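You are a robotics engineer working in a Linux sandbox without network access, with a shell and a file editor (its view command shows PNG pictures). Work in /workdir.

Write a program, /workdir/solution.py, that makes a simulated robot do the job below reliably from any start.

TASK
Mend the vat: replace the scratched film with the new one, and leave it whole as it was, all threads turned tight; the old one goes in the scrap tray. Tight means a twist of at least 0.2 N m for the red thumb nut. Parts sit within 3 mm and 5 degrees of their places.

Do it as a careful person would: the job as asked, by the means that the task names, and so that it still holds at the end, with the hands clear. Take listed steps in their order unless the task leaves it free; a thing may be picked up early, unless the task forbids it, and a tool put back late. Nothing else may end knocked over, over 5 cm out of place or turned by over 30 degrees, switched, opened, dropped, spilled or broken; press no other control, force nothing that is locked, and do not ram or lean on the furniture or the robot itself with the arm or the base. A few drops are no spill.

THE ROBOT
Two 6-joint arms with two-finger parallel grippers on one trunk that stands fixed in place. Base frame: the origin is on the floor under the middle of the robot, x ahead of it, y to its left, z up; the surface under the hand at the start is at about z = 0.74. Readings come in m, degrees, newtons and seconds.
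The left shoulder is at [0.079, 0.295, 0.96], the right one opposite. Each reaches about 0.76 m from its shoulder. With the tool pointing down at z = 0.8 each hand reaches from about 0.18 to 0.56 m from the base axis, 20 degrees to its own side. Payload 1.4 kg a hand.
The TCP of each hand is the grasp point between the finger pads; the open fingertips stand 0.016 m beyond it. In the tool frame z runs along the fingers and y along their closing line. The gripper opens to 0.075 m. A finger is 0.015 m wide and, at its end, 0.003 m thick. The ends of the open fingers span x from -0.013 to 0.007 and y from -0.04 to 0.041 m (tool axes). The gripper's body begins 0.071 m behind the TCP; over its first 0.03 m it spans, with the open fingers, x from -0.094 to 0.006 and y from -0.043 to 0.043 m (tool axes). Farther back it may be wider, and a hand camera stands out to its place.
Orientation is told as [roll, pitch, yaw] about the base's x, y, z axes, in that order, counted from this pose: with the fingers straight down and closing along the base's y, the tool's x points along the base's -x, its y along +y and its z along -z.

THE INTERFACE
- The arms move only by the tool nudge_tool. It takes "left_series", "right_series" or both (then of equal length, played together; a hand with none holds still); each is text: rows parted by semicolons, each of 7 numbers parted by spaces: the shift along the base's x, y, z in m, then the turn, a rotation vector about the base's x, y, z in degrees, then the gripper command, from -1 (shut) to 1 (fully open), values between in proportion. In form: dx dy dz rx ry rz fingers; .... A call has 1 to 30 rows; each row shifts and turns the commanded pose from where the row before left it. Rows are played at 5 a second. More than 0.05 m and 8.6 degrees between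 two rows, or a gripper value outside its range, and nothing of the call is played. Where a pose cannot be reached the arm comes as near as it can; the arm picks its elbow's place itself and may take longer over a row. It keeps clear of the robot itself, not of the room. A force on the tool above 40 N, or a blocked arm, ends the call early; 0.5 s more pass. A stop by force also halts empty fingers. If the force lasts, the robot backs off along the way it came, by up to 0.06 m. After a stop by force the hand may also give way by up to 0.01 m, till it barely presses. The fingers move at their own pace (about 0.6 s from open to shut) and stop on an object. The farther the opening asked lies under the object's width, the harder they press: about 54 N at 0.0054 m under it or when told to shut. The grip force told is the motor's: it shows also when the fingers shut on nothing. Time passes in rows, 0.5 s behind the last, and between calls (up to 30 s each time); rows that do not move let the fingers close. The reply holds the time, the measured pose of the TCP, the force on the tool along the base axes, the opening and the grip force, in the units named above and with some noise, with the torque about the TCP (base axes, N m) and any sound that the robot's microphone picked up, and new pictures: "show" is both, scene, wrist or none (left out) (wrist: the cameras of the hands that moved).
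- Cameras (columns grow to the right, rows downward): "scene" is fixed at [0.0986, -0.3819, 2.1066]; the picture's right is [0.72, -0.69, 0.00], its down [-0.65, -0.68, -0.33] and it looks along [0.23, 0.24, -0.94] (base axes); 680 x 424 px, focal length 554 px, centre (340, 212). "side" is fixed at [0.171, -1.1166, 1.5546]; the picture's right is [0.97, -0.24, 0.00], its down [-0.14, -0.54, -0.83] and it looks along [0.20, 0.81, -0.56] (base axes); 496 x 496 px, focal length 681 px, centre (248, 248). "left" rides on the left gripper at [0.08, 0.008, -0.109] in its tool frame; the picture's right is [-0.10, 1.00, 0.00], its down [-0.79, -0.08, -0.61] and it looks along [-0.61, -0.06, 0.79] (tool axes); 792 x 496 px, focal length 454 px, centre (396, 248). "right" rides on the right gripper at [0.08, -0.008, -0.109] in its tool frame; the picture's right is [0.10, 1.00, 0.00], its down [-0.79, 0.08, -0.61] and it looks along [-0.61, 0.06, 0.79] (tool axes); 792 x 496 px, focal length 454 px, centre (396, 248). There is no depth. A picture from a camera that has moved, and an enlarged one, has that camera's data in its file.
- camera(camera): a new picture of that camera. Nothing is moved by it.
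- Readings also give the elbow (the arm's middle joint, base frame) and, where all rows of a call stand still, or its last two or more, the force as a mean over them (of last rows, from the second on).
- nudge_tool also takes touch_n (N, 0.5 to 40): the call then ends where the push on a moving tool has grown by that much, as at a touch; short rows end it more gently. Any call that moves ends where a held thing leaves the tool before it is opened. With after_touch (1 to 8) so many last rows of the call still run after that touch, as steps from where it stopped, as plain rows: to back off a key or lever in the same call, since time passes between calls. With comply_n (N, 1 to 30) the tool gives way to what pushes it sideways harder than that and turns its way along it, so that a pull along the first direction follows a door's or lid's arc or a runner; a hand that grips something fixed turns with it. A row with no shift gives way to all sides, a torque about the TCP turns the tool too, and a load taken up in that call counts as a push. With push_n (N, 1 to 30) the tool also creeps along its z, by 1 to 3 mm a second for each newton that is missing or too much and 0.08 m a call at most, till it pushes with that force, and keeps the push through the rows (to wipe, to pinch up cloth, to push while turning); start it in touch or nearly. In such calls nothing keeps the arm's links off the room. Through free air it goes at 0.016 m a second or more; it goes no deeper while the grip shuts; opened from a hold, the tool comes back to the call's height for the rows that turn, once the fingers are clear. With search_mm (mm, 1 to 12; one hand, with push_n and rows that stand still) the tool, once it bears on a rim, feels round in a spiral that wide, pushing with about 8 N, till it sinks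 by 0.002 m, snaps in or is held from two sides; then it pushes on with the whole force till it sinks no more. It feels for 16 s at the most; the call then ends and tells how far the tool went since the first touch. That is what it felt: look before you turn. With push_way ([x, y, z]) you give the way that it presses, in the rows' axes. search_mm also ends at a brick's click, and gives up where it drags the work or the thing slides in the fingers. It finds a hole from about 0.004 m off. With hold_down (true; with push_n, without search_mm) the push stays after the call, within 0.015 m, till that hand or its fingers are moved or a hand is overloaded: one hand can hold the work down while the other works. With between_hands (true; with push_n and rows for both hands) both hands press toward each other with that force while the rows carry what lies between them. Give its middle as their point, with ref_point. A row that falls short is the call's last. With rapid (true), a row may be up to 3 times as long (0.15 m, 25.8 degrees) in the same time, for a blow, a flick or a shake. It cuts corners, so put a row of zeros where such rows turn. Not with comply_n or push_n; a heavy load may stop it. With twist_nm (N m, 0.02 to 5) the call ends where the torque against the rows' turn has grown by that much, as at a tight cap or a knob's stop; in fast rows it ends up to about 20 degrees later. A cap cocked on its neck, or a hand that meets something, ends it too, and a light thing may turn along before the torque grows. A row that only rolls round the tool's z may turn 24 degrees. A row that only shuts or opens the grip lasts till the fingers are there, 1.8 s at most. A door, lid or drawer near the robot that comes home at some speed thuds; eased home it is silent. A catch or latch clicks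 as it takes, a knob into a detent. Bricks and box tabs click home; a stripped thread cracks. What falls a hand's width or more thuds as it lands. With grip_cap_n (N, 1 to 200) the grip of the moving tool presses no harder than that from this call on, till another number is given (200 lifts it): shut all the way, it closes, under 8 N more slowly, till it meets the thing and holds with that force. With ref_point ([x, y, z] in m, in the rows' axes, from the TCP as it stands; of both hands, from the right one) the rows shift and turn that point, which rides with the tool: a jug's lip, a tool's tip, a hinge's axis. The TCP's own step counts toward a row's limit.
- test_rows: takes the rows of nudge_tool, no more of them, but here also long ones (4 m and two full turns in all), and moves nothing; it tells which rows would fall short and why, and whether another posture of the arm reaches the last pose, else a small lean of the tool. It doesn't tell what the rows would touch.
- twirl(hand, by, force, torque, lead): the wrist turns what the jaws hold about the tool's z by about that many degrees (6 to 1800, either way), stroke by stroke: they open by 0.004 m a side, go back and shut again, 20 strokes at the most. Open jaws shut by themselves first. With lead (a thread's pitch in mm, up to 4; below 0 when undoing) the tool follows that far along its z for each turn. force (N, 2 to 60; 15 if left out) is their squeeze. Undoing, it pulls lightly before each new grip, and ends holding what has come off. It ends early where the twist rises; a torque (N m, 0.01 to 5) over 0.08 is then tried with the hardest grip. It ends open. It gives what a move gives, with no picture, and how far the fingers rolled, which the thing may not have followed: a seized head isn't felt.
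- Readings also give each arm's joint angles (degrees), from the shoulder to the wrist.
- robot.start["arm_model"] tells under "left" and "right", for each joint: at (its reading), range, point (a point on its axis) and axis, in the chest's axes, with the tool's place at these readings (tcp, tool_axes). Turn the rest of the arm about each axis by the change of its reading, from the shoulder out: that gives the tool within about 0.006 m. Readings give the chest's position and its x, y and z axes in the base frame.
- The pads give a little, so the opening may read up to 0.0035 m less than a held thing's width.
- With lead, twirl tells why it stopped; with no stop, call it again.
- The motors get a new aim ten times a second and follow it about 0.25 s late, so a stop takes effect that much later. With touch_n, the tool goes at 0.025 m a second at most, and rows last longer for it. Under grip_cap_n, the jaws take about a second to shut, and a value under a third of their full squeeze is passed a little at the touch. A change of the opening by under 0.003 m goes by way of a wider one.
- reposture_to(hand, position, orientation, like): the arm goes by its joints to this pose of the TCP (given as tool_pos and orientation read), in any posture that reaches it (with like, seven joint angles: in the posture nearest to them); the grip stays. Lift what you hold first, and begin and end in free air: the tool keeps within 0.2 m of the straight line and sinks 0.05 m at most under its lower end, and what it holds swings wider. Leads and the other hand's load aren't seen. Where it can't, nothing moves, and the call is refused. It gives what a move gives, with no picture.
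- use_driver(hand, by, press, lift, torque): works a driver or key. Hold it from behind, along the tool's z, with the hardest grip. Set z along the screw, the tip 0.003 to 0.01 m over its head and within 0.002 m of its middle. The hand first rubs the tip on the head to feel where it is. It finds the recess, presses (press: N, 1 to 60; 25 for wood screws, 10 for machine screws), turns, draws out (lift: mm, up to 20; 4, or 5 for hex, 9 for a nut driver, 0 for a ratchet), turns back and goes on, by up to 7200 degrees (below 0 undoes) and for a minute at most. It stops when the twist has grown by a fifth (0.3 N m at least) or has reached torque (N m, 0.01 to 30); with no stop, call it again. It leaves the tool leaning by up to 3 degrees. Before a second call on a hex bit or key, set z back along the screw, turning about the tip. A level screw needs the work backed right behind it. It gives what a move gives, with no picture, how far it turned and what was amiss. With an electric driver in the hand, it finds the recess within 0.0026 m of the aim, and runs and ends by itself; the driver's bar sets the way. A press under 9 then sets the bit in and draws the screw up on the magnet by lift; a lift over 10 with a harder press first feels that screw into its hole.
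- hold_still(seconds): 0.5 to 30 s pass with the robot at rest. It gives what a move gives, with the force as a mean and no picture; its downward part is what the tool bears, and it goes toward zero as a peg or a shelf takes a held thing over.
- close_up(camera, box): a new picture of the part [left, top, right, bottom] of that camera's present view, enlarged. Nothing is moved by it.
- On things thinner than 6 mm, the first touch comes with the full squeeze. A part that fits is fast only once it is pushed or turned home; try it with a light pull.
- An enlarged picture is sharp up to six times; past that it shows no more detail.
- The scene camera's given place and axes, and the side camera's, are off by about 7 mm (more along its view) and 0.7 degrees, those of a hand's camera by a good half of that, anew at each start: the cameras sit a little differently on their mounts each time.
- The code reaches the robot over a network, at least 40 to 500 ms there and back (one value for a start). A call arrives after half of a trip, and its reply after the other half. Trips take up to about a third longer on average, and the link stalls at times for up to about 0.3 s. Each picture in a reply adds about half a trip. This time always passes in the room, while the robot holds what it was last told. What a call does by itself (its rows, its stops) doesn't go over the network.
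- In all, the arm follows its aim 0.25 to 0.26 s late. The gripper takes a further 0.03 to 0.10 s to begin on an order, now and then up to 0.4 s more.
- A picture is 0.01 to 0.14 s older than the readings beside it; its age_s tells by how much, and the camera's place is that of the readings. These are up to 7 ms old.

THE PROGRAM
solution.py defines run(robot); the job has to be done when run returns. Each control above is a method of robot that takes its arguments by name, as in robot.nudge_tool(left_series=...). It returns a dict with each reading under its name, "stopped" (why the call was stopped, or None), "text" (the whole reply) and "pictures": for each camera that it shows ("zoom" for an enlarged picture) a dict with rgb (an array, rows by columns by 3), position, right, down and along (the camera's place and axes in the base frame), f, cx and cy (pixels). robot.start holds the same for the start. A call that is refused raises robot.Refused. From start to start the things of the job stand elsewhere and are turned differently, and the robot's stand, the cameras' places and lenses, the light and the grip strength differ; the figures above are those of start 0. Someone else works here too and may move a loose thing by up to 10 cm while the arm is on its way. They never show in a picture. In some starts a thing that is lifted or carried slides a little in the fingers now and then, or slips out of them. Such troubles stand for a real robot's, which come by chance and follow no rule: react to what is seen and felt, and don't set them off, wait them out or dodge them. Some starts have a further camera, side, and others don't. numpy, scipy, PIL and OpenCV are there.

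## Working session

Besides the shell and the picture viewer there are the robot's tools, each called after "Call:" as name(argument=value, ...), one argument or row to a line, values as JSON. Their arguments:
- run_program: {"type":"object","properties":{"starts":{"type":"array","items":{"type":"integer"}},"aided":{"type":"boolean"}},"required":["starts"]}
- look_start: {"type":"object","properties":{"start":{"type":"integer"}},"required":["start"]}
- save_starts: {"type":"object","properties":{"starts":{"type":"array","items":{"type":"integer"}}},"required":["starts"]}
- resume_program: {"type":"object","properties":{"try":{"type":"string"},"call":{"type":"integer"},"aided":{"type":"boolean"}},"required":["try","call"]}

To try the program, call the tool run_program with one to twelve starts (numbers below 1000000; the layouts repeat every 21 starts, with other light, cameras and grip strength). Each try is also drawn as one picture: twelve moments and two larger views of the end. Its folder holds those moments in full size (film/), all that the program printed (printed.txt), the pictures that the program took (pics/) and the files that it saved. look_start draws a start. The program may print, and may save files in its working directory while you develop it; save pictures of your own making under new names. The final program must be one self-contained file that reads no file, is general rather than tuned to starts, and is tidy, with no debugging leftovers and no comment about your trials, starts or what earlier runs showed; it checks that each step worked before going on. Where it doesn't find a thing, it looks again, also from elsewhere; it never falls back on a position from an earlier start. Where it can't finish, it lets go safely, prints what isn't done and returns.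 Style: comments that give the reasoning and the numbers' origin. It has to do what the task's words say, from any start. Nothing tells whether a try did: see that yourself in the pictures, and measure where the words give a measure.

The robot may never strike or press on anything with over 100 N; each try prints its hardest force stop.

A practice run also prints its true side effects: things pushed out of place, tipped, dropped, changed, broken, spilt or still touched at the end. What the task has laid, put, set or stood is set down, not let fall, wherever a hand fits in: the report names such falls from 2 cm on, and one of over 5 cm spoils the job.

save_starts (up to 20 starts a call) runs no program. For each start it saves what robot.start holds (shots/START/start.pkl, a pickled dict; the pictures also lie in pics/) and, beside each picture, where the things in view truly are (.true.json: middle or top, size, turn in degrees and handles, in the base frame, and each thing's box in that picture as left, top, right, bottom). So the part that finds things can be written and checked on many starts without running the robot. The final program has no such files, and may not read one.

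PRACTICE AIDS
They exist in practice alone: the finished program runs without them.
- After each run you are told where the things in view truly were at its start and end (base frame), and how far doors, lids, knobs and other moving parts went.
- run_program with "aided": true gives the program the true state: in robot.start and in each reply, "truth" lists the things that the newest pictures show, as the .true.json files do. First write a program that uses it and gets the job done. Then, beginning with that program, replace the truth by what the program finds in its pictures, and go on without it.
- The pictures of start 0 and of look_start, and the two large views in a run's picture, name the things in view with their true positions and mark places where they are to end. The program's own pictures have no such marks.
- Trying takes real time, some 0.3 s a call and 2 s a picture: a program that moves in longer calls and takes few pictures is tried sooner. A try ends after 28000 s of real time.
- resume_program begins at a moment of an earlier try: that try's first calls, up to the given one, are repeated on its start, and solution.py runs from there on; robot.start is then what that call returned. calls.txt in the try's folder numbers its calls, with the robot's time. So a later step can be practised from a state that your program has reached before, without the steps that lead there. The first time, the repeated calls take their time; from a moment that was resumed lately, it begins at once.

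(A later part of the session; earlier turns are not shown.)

Call:
run_program(
  starts=[149,150,151,152,153,154,155,156,157],
)

```text
start 149: the program ran to its end; ended at 1661 s after 865 calls; force stops 0; side effects: none; picture: runs/032_start149/film.png
truly, at the start (base frame, m): vat bottom frame middle [0.498, 0.091, 0.774], turned -116.0 degrees; new film middle [0.461, 0.35, 0.745], turned -94.0 degrees; sealing ring middle [0.498, 0.091, 0.765], turned -116.0 degrees; vat wall middle [0.498, 0.091, 0.784], turned -116.0 degrees; red thumb nut middle [0.543, 0.183, 0.805], turned -116.0 degrees; red thumb nut middle [0.454, -0.001, 0.805], turned -116.0 degrees; scratched film middle [0.498, 0.091, 0.755], turned -116.0 degrees; scrap tray top [0.388, -0.201, 0.744], turned -92.0 degrees; scrap tray middle [0.388, -0.201, 0.752], turned -92.0 degrees; yellow flag middle [0.315, 0.678, 0.765], turned -90.0 degrees; keep roof middle [0.4, 0.68, 0.765], turned -86.0 degrees; timbered storey middle [0.49, 0.68, 0.763], turned -98.0 degrees; gate wall middle [0.315, 0.805, 0.766], turned -92.0 degrees; plain wall middle [0.385, 0.805, 0.766], turned -87.0 degrees; plain wall middle [0.455, 0.805, 0.766], turned -94.0 degrees
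truly, at the end (base frame, m): vat bottom frame middle [0.497, 0.093, 0.774], turned -116.0 degrees; new film middle [0.497, 0.092, 0.755], turned -116.0 degrees; sealing ring middle [0.496, 0.092, 0.765], turned -116.0 degrees; vat wall middle [0.498, 0.093, 0.784], turned -116.0 degrees; red thumb nut middle [0.541, 0.185, 0.805], turned 26.0 degrees; red thumb nut middle [0.453, 0.001, 0.805], turned 72.0 degrees; scratched film middle [0.395, -0.202, 0.749], turned -91.0 degrees; scrap tray top [0.389, -0.201, 0.744], turned -92.0 degrees; keep roof middle [0.4, 0.68, 0.765], turned -86.0 degrees; timbered storey middle [0.49, 0.68, 0.763], turned -98.0 degrees; gate wall middle [0.315, 0.805, 0.766], turned -92.0 degrees; plain wall middle [0.385, 0.805, 0.766], turned -87.0 degrees; scrap tray middle [0.389, -0.201, 0.752], turned -92.0 degrees; square keep middle [0.58, 0.68, 0.777], turned -84.0 degrees; plain wall middle [0.455, 0.805, 0.766], turned -94.0 degrees
Could not take off the sealing ring this time: stopped in row 11 (right hand): the held thing left the tool; the commanded pose is now the measured one.
Could not put on the new film this time: the base is not where it should be.
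The vat is mended.

start 150: the program ran to its end; ended at 1555 s after 772 calls; force stops 0; side effects: none; picture: runs/032_start150/film.png
truly, at the start (base frame, m): vat bottom frame middle [0.531, 0.106, 0.774], turned -74.0 degrees; new film middle [0.341, 0.244, 0.745], turned -86.0 degrees; sealing ring middle [0.531, 0.106, 0.765], turned -74.0 degrees; vat wall middle [0.531, 0.106, 0.784], turned -74.0 degrees; red thumb nut middle [0.502, 0.204, 0.805], turned -74.0 degrees; red thumb nut middle [0.559, 0.008, 0.805], turned -74.0 degrees; scratched film middle [0.531, 0.106, 0.755], turned -74.0 degrees; scrap tray top [0.453, -0.243, 0.744], turned 53.0 degrees; yellow flag middle [0.315, 0.578, 0.765], turned -90.0 degrees; keep roof middle [0.4, 0.58, 0.765], turned -86.0 degrees; gate wall middle [0.315, 0.705, 0.766], turned -92.0 degrees; scrap tray middle [0.453, -0.243, 0.752], turned 53.0 degrees; plain wall middle [0.385, 0.705, 0.766], turned -87.0 degrees; timbered storey middle [0.49, 0.58, 0.763], turned -98.0 degrees; plain wall middle [0.455, 0.705, 0.766], turned -94.0 degrees; square keep middle [0.58, 0.58, 0.777], turned -84.0 degrees
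truly, at the end (base frame, m): vat bottom frame middle [0.531, 0.103, 0.774], turned -74.0 degrees; new film middle [0.531, 0.103, 0.755], turned -74.0 degrees; sealing ring middle [0.531, 0.104, 0.765], turned -74.0 degrees; vat wall middle [0.531, 0.104, 0.784], turned -74.0 degrees; red thumb nut middle [0.503, 0.201, 0.805], turned 136.0 degrees; red thumb nut middle [0.559, 0.005, 0.805], turned 53.0 degrees; scratched film middle [0.46, -0.245, 0.749], turned -127.0 degrees; scrap tray top [0.453, -0.243, 0.744], turned 53.0 degrees; keep roof middle [0.4, 0.58, 0.765], turned -86.0 degrees; gate wall middle [0.315, 0.705, 0.766], turned -92.0 degrees; timbered storey middle [0.49, 0.58, 0.763], turned -98.0 degrees; plain wall middle [0.455, 0.705, 0.766], turned -94.0 degrees; square keep middle [0.58, 0.58, 0.777], turned -84.0 degrees; plain wall middle [0.525, 0.705, 0.766], turned -88.0 degrees; scrap tray middle [0.453, -0.243, 0.752], turned 53.0 degrees
The vat is mended.

start 151: the program ran to its end; ended at 1531 s after 777 calls; force stops 0; side effects: none; picture: runs/032_start151/film.png
truly, at the start (base frame, m): vat bottom frame middle [0.5, 0.156, 0.774], turned -100.0 degrees; new film middle [0.445, 0.37, 0.745], turned -89.0 degrees; sealing ring middle [0.5, 0.156, 0.765], turned -100.0 degrees; vat wall middle [0.5, 0.156, 0.784], turned -100.0 degrees; red thumb nut middle [0.519, 0.257, 0.805], turned -100.0 degrees; red thumb nut middle [0.482, 0.056, 0.805], turned -100.0 degrees; scratched film middle [0.5, 0.156, 0.755], turned -100.0 degrees; scrap tray top [0.435, -0.261, 0.744], turned -103.0 degrees; yellow flag middle [0.365, 0.628, 0.765], turned -90.0 degrees; scrap tray middle [0.435, -0.261, 0.752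], turned -103.0 degrees; keep roof middle [0.45, 0.63, 0.765], turned -86.0 degrees; gate wall middle [0.365, 0.755, 0.766], turned -92.0 degrees; plain wall middle [0.435, 0.755, 0.766], turned -87.0 degrees; timbered storey middle [0.54, 0.63, 0.763], turned -98.0 degrees
truly, at the end (base frame, m): vat bottom frame middle [0.498, 0.153, 0.774], turned -101.0 degrees; new film middle [0.498, 0.153, 0.755], turned -101.0 degrees; sealing ring middle [0.498, 0.152, 0.765], turned -101.0 degrees; vat wall middle [0.499, 0.153, 0.784], turned -101.0 degrees; red thumb nut middle [0.518, 0.253, 0.805], turned 120.0 degrees; red thumb nut middle [0.479, 0.053, 0.805], turned 91.0 degrees; scratched film middle [0.439, -0.265, 0.749], turned -103.0 degrees; scrap tray top [0.435, -0.261, 0.744], turned -103.0 degrees; yellow flag middle [0.365, 0.628, 0.765], turned -90.0 degrees; keep roof middle [0.45, 0.63, 0.765], turned -86.0 degrees; gate wall middle [0.365, 0.755, 0.766], turned -92.0 degrees; scrap tray middle [0.435, -0.261, 0.752], turned -103.0 degrees; plain wall middle [0.435, 0.755, 0.766], turned -87.0 degrees; timbered storey middle [0.54, 0.63, 0.763], turned -98.0 degrees; plain wall middle [0.505, 0.755, 0.766], turned -94.0 degrees; orange tray middle [-0.05, -0.71, 0.755], turned -180.0 degrees
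The vat is mended.

start 152: the program ran to its end; ended at 1813 s after 882 calls; force stops 0; side effects: none; picture: runs/032_start152/film.png
truly, at the start (base frame, m): vat bottom frame middle [0.537, 0.239, 0.774], turned -67.0 degrees; new film middle [0.254, 0.313, 0.745], turned -41.0 degrees; sealing ring middle [0.537, 0.239, 0.765], turned -67.0 degrees; vat wall middle [0.537, 0.239, 0.784], turned -67.0 degrees; red thumb nut middle [0.498, 0.333, 0.805], turned -67.0 degrees; red thumb nut middle [0.576, 0.145, 0.805], turned -67.0 degrees; scratched film middle [0.537, 0.239, 0.755], turned -67.0 degrees; scrap tray top [0.67, -0.113, 0.744], turned -23.0 degrees; timbered storey middle [0.113, 0.58, 0.763], turned -53.0 degrees; square keep middle [0.177, 0.643, 0.777], turned -39.0 degrees
truly, at the end (base frame, m): vat bottom frame middle [0.536, 0.24, 0.774], turned -68.0 degrees; new film middle [0.536, 0.241, 0.755], turned -67.0 degrees; sealing ring middle [0.535, 0.241, 0.765], turned -67.0 degrees; vat wall middle [0.537, 0.24, 0.784], turned -67.0 degrees; red thumb nut middle [0.497, 0.335, 0.805], turned -168.0 degrees; red thumb nut middle [0.575, 0.146, 0.805], turned -168.0 degrees; scratched film middle [0.677, -0.114, 0.749], turned -23.0 degrees; scrap tray top [0.67, -0.113, 0.744], turned -23.0 degrees; square keep middle [0.177, 0.643, 0.777], turned -39.0 degrees; timbered storey middle [0.113, 0.58, 0.763], turned -53.0 degrees; plain wall middle [0.049, 0.693, 0.766], turned -43.0 degrees; plain wall middle [0.0, 0.643, 0.766], turned -49.0 degrees; plain wall middle [-0.049, 0.594, 0.766], turned -42.0 degrees
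Could not put the old film in the tray this time: stopped in row 10 (right hand): the held thing left the tool; the commanded pose is now the measured one.
Could not put the old film in the tray this time: the old film is not where it should be.
Could not put on the wall this time: the wall is not where it should be.
The vat is mended.

start 153: the program ran to its end; ended at 1746 s after 841 calls; force stops 0; side effects: none; picture: runs/032_start153/film.png
truly, at the start (base frame, m): vat bottom frame middle [0.368, 0.101, 0.78], turned -111.0 degrees; new film middle [0.345, 0.266, 0.745], turned -104.0 degrees; sealing ring middle [0.368, 0.101, 0.771], turned -111.0 degrees; vat wall middle [0.369, 0.1, 0.79], turned -111.0 degrees; red thumb nut middle [0.406, 0.194, 0.816], turned -111.0 degrees; red thumb nut middle [0.332, 0.004, 0.807], turned -111.0 degrees; scratched film middle [0.367, 0.102, 0.761], turned -111.0 degrees; scrap tray top [0.43, -0.218, 0.744], turned 89.0 degrees; scrap tray middle [0.43, -0.218, 0.752], turned 89.0 degrees; keep roof middle [0.35, 0.53, 0.765], turned -86.0 degrees; timbered storey middle [0.44, 0.53, 0.763], turned -98.0 degrees; square keep middle [0.53, 0.53, 0.777], turned -84.0 degrees
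truly, at the end (base frame, m): vat bottom frame middle [0.369, 0.104, 0.774], turned -111.0 degrees; new film middle [0.368, 0.104, 0.755], turned -111.0 degrees; sealing ring middle [0.37, 0.104, 0.765], turned -111.0 degrees; vat wall middle [0.37, 0.104, 0.784], turned -111.0 degrees; red thumb nut middle [0.406, 0.199, 0.805], turned 107.0 degrees; red thumb nut middle [0.333, 0.009, 0.805], turned 61.0 degrees; scratched film middle [0.432, -0.22, 0.749], turned -91.0 degrees; scrap tray top [0.43, -0.218, 0.744], turned 89.0 degrees; yellow flag middle [0.265, 0.528, 0.765], turned -90.0 degrees; keep roof middle [0.35, 0.53, 0.765], turned -86.0 degrees; gate wall middle [0.265, 0.655, 0.766], turned -92.0 degrees; plain wall middle [0.335, 0.655, 0.766], turned -87.0 degrees; timbered storey middle [0.44, 0.53, 0.763], turned -98.0 degrees; plain wall middle [0.405, 0.655, 0.766], turned -94.0 degrees; plain wall middle [0.475, 0.655, 0.766], turned -88.0 degrees; square keep middle [0.53, 0.53, 0.777], turned -84.0 degrees
Could not put on the sealing ring this time: the right arm cannot reach [0.414 0.091 0.841].
Could not put on the sealing ring this time: the right arm cannot reach [0.414 0.09  0.855].
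Could not put on the sealing ring this time: the ring is not where it should be.
The vat is mended.

start 154: the program ran to its end; ended at 1534 s after 734 calls; force stops 0; side effects: none; picture: runs/032_start154/film.png
truly, at the start (base frame, m): vat bottom frame middle [0.565, 0.173, 0.774], turned -87.0 degrees; new film middle [0.459, 0.381, 0.745], turned -80.0 degrees; sealing ring middle [0.565, 0.173, 0.765], turned -87.0 degrees; vat wall middle [0.565, 0.173, 0.784], turned -87.0 degrees; red thumb nut middle [0.56, 0.275, 0.805], turned -87.0 degrees; red thumb nut middle [0.57, 0.071, 0.805], turned -87.0 degrees; scratched film middle [0.565, 0.173, 0.755], turned -87.0 degrees; scrap tray top [0.486, -0.252, 0.744], turned -97.0 degrees; yellow flag middle [0.315, 0.678, 0.765], turned -90.0 degrees; keep roof middle [0.4, 0.68, 0.765], turned -86.0 degrees; scrap tray middle [0.486, -0.252, 0.752], turned -97.0 degrees; gate wall middle [0.315, 0.805, 0.766], turned -92.0 degrees; timbered storey middle [0.49, 0.68, 0.763], turned -98.0 degrees; plain wall middle [0.385, 0.805, 0.766], turned -87.0 degrees; plain wall middle [0.455, 0.805, 0.766], turned -94.0 degrees; square keep middle [0.58, 0.68, 0.777], turned -84.0 degrees
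truly, at the end (base frame, m): vat bottom frame middle [0.566, 0.172, 0.774], turned -87.0 degrees; new film middle [0.566, 0.173, 0.755], turned -87.0 degrees; sealing ring middle [0.567, 0.173, 0.765], turned -87.0 degrees; vat wall middle [0.567, 0.172, 0.784], turned -87.0 degrees; red thumb nut middle [0.561, 0.274, 0.805], turned 74.0 degrees; red thumb nut middle [0.571, 0.07, 0.805], turned 105.0 degrees; scratched film middle [0.49, -0.255, 0.749], turned -97.0 degrees; scrap tray top [0.486, -0.252, 0.744], turned -97.0 degrees; timbered storey middle [0.49, 0.68, 0.763], turned -98.0 degrees; gate wall middle [0.315, 0.805, 0.766], turned -92.0 degrees; plain wall middle [0.385, 0.805, 0.766], turned -87.0 degrees; scrap tray middle [0.486, -0.252, 0.752], turned -97.0 degrees; square keep middle [0.58, 0.68, 0.777], turned -84.0 degrees; plain wall middle [0.455, 0.805, 0.766], turned -94.0 degrees; plain wall middle [0.525, 0.805, 0.766], turned -88.0 degrees
The vat is mended.

start 155: the program ran to its end; ended at 1449 s after 752 calls; force stops 0; side effects: none; picture: runs/032_start155/film.png
truly, at the start (base frame, m): vat bottom frame middle [0.49, 0.1, 0.774], turned -74.0 degrees; new film middle [0.294, 0.333, 0.745], turned -83.0 degrees; sealing ring middle [0.49, 0.1, 0.765], turned -74.0 degrees; vat wall middle [0.49, 0.1, 0.784], turned -74.0 degrees; red thumb nut middle [0.463, 0.199, 0.805], turned -74.0 degrees; red thumb nut middle [0.518, 0.002, 0.805], turned -74.0 degrees; scratched film middle [0.49, 0.1, 0.755], turned -74.0 degrees; scrap tray top [0.409, -0.209, 0.744], turned -100.0 degrees; scrap tray middle [0.409, -0.209, 0.752], turned -100.0 degrees; vat leaflet middle [0.726, 0.012, 0.873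], turned -85.0 degrees
truly, at the end (base frame, m): vat bottom frame middle [0.488, 0.101, 0.774], turned -74.0 degrees; new film middle [0.487, 0.101, 0.755], turned -74.0 degrees; sealing ring middle [0.488, 0.101, 0.765], turned -74.0 degrees; vat wall middle [0.488, 0.101, 0.784], turned -74.0 degrees; red thumb nut middle [0.46, 0.199, 0.805], turned 132.0 degrees; red thumb nut middle [0.516, 0.003, 0.805], turned 107.0 degrees; scratched film middle [0.409, -0.211, 0.749], turned -100.0 degrees; scrap tray top [0.409, -0.209, 0.744], turned -100.0 degrees; yellow flag middle [0.265, 0.628, 0.765], turned -90.0 degrees; keep roof middle [0.35, 0.63, 0.765], turned -86.0 degrees; timbered storey middle [0.44, 0.63, 0.763], turned -98.0 degrees; plain wall middle [0.335, 0.755, 0.766], turned -87.0 degrees; square keep middle [0.53, 0.63, 0.777], turned -84.0 degrees; plain wall middle [0.405, 0.755, 0.766], turned -94.0 degrees; plain wall middle [0.475, 0.755, 0.766], turned -88.0 degrees; scrap tray middle [0.409, -0.209, 0.752], turned -100.0 degrees
The vat is mended.

start 156: the program ran to its end; ended at 1232 s after 712 calls; force stops 0; side effects: none; picture: runs/032_start156/film.png
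truly, at the start (base frame, m): vat bottom frame middle [0.418, 0.117, 0.774], turned -111.0 degrees; new film middle [0.337, 0.336, 0.745], turned -79.0 degrees; sealing ring middle [0.418, 0.117, 0.765], turned -111.0 degrees; vat wall middle [0.418, 0.117, 0.784], turned -111.0 degrees; red thumb nut middle [0.454, 0.212, 0.805], turned -111.0 degrees; red thumb nut middle [0.382, 0.021, 0.805], turned -111.0 degrees; scratched film middle [0.418, 0.117, 0.755], turned -111.0 degrees; scrap tray top [0.391, -0.205, 0.744], turned -108.0 degrees; scrap tray middle [0.391, -0.205, 0.752], turned -108.0 degrees; yellow flag middle [0.265, 0.628, 0.765], turned -90.0 degrees; keep roof middle [0.35, 0.63, 0.765], turned -86.0 degrees; timbered storey middle [0.44, 0.63, 0.763], turned -98.0 degrees; gate wall middle [0.265, 0.755, 0.766], turned -92.0 degrees; plain wall middle [0.335, 0.755, 0.766], turned -87.0 degrees; plain wall middle [0.405, 0.755, 0.766], turned -94.0 degrees; square keep middle [0.53, 0.63, 0.777], turned -84.0 degrees
truly, at the end (base frame, m): vat bottom frame middle [0.416, 0.119, 0.774], turned -112.0 degrees; new film middle [0.417, 0.119, 0.755], turned -111.0 degrees; sealing ring middle [0.416, 0.118, 0.765], turned -112.0 degrees; vat wall middle [0.416, 0.118, 0.784], turned -112.0 degrees; red thumb nut middle [0.453, 0.214, 0.805], turned 108.0 degrees; red thumb nut middle [0.378, 0.024, 0.805], turned 77.0 degrees; scratched film middle [0.392, -0.207, 0.749], turned -108.0 degrees; scrap tray top [0.391, -0.205, 0.744], turned -108.0 degrees; yellow flag middle [0.265, 0.628, 0.765], turned -90.0 degrees; keep roof middle [0.35, 0.63, 0.765], turned -86.0 degrees; timbered storey middle [0.44, 0.63, 0.763], turned -98.0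 degrees; gate wall middle [0.265, 0.755, 0.766], turned -92.0 degrees; plain wall middle [0.335, 0.755, 0.766], turned -87.0 degrees; square keep middle [0.53, 0.63, 0.777], turned -84.0 degrees; plain wall middle [0.405, 0.755, 0.766], turned -94.0 degrees; scrap tray middle [0.391, -0.205, 0.752], turned -108.0 degrees
Could not put on the new film this time: something is in the way of the left hand.
The vat is mended.

start 157: the program ran to its end; ended at 1478 s after 784 calls; force stops 0; side effects: none; picture: runs/032_start157/film.png
truly, at the start (base frame, m): vat bottom frame middle [0.511, 0.112, 0.774], turned -41.0 degrees; new film middle [0.264, 0.236, 0.745], turned -43.0 degrees; sealing ring middle [0.511, 0.112, 0.765], turned -41.0 degrees; vat wall middle [0.511, 0.112, 0.784], turned -41.0 degrees; red thumb nut middle [0.434, 0.179, 0.805], turned -41.0 degrees; red thumb nut middle [0.587, 0.045, 0.805], turned -41.0 degrees; scratched film middle [0.511, 0.112, 0.755], turned -41.0 degrees; scrap tray top [0.723, -0.136, 0.744], turned -58.0 degrees; vat leaflet middle [0.588, 0.376, 0.873], turned -32.0 degrees; timbered storey middle [0.078, 0.544, 0.763], turned -53.0 degrees
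truly, at the end (base frame, m): vat bottom frame middle [0.493, 0.127, 0.774], turned -41.0 degrees; new film middle [0.493, 0.127, 0.755], turned -41.0 degrees; sealing ring middle [0.494, 0.127, 0.765], turned -41.0 degrees; vat wall middle [0.493, 0.127, 0.784], turned -41.0 degrees; red thumb nut middle [0.416, 0.194, 0.805], turned -130.0 degrees; red thumb nut middle [0.57, 0.06, 0.805], turned 135.0 degrees; scratched film middle [0.726, -0.136, 0.749], turned -58.0 degrees; scrap tray top [0.723, -0.136, 0.744], turned -58.0 degrees; square keep middle [0.141, 0.608, 0.777], turned -39.0 degrees; timbered storey middle [0.078, 0.544, 0.763], turned -53.0 degrees; plain wall middle [0.014, 0.658, 0.766], turned -43.0 degrees; vat leaflet middle [0.588, 0.376, 0.873], turned -32.0 degrees; plain wall middle [-0.035, 0.608, 0.766], turned -49.0 degrees; plain wall middle [-0.085, 0.559, 0.766], turned -42.0 degrees
Could not put the old film in the tray this time: stopped in row 14 (right hand): the held thing left the tool; the commanded pose is now the measured one.
The vat is mended.
```

```bash
cd /workdir && ls runs/032_start153/pics | grep png | tr '\n' ' ' | sed 's/.png//g' | cut -c1-1500; echo; grep -E "camera|close_up" runs/032_start153/calls.txt | awk '{printf "%s:%s@%s ",NR,$1,$2}' | cut -c1-1800
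```

```text
000_left 000_right 000_scene 000_side 009_scene 010_scene 011_zoom 012_scene 013_zoom 014_scene 015_zoom 016_zoom 022_left 029_left 035_left 041_left 046_zoom 056_left 075_left 080_zoom 086_left 092_left 098_left 103_left 108_zoom 109_zoom 115_right 121_right 127_right 132_right 138_zoom 144_right 154_left 207_left 220_left 225_left 239_right 289_right 302_right 311_left 324_left 330_left 340_right 350_right 356_right 360_zoom 365_right 375_right 384_right 391_right 399_left 409_left 422_left 431_right 443_right 456_right 469_right 476_right 494_zoom 495_zoom 496_zoom 501_left 505_scene 510_left 515_left 520_left 524_zoom 525_zoom 526_zoom 531_left 541_left 557_left 566_left 574_left 585_left 591_left 601_left 622_right 633_right 650_right 661_left 738_left 745_left 758_right 811_right 819_right 828_left 871_left 882_left 894_left 899_zoom 900_zoom 901_zoom 

1:7@14.2 2:8@14.9 3:9@17.0 4:10@18.1 5:11@19.5 6:12@20.3 7:13@21.6 8:14@22.4 9:19@31.6 10:24@41.8 11:29@49.3 12:34@57.0 13:38@66.7 14:46@96.4 15:61@121.7 16:65@131.0 17:70@140.1 18:75@151.3 19:80@158.9 20:85@166.6 21:89@176.0 22:90@177.2 23:95@186.2 24:100@197.3 25:105@204.9 26:110@212.7 27:115@223.8 28:120@234.0 29:129@248.2 30:175@366.7 31:187@391.2 32:192@399.7 33:205@419.3 34:250@535.9 35:262@562.8 36:271@581.8 37:283@603.4 38:289@616.7 39:298@637.7 40:307@658.9 41:313@672.0 42:317@680.9 43:322@688.5 44:331@705.4 45:340@724.5 46:346@737.5 47:354@755.7 48:363@774.1 49:376@796.5 50:384@814.5 51:396@838.9 52:408@857.7 53:421@877.2 54:428@890.3 55:445@921.0 56:446@921.9 57:447@922.5 58:452@932.1 59:456@941.1 60:461@950.3 61:466@960.6 62:471@967.6 63:475@980.3 64:476@981.2 65:477@981.8 66:482@990.8 67:491@1005.9 68:507@1032.5 69:515@1048.9 70:523@1066.9 71:534@1087.2 72:540@1097.0 73:549@1116.0 74:570@1160.0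 75:580@1181.4 76:597@1217.8 77:607@1233.1 78:682@1412.1 79:689@1428.7 80:701@1447.5 81:753@1579.5 82:760@1594.5 83:769@1609.0 84:811@1686.6 85:822@1711.0 86:834@1732.7 87:839@1743.4 88:840@1744.5 89:841@1745.2 
```

View /workdir/runs/032_start153/film.png

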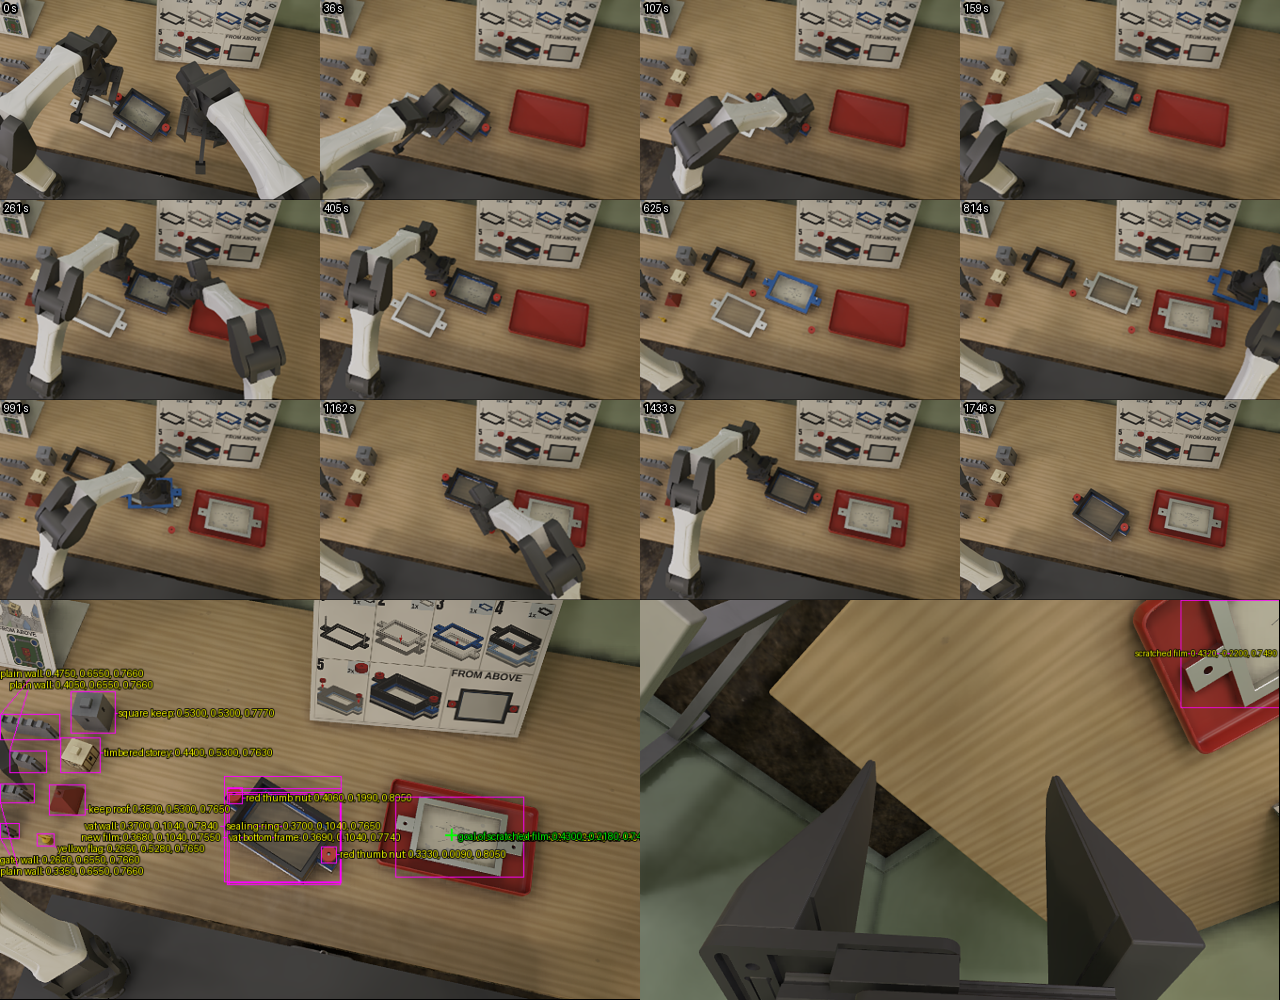

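```bash
cd /workdir && python3 - <<'EOF'
import cv2,numpy as np
n='431_right 443_right 456_right 469_right 476_right 494_zoom 501_left 505_scene 515_left'.split()
ims=[cv2.putText(cv2.resize(cv2.imread(f'runs/032_start153/pics/{x}.png'),(528,330)),x,(5,20),0,.6,(0,255,255),2) for x in n]
cv2.imwrite('tmp/m153.png',np.vstack([np.hstack(ims[i:i+3]) for i in (0,3,6)]))
EOF
```

```text
(no output)
```

View /workdir/tmp/m153.png

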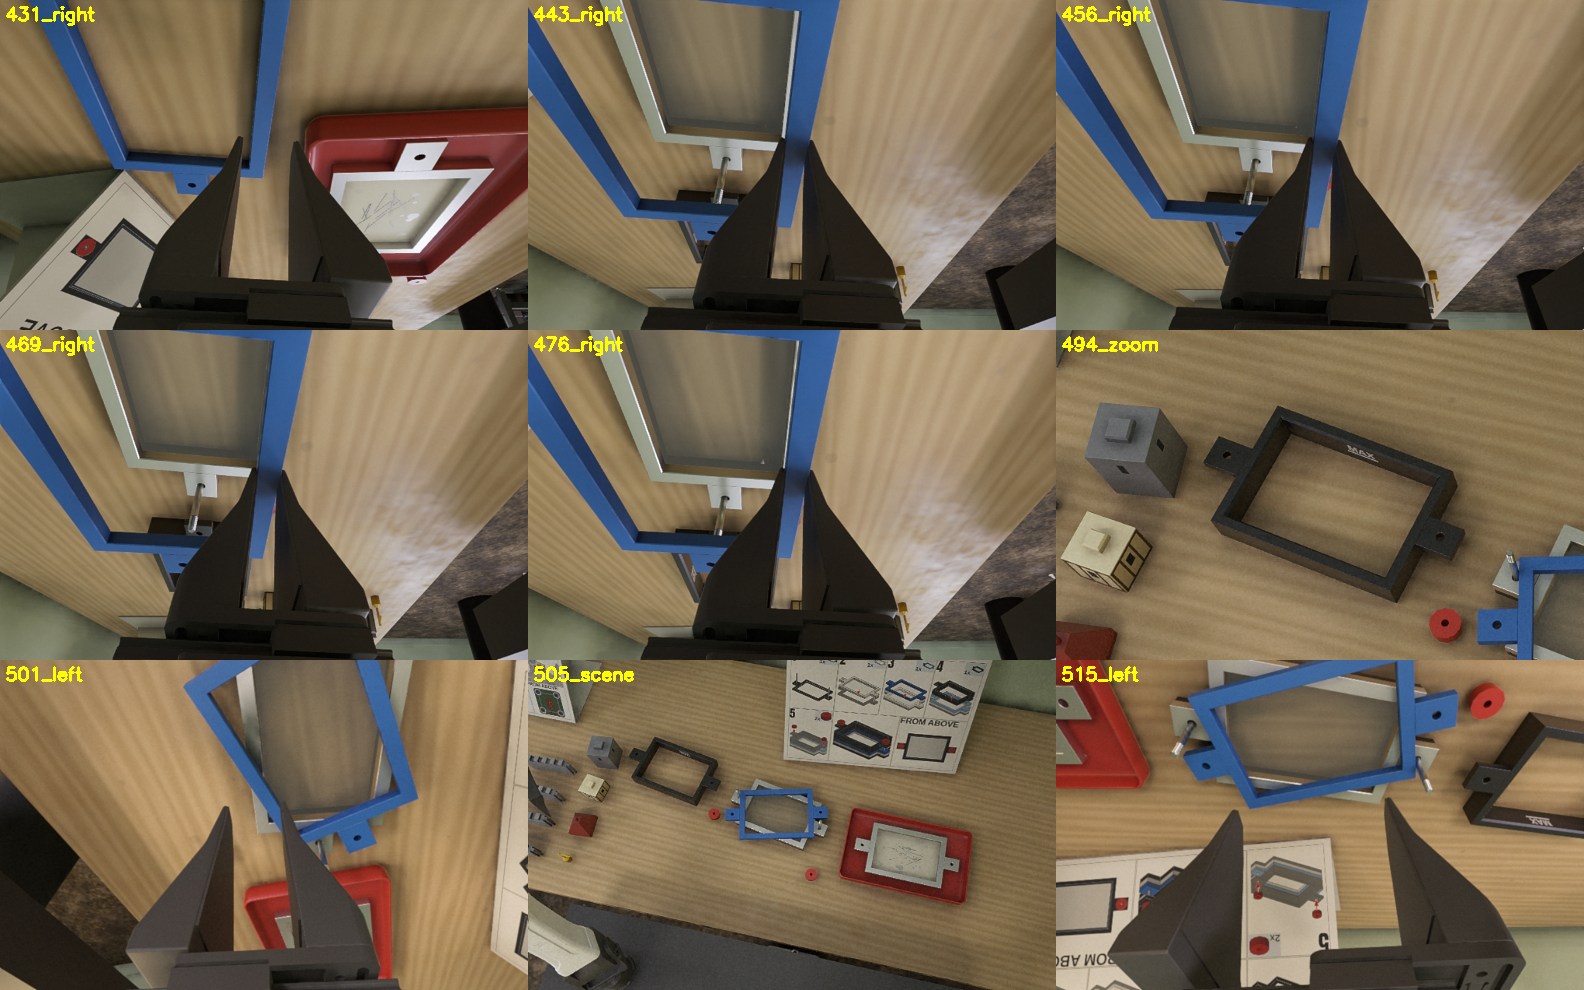

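```bash
cd /workdir && md5sum solution.py runs/031_start137/solution.py runs/032_start157/solution.py
```

```text
a06902d097aaa24534ec6afe19eb21d9  solution.py
a06902d097aaa24534ec6afe19eb21d9  runs/031_start137/solution.py
a06902d097aaa24534ec6afe19eb21d9  runs/032_start157/solution.py
```

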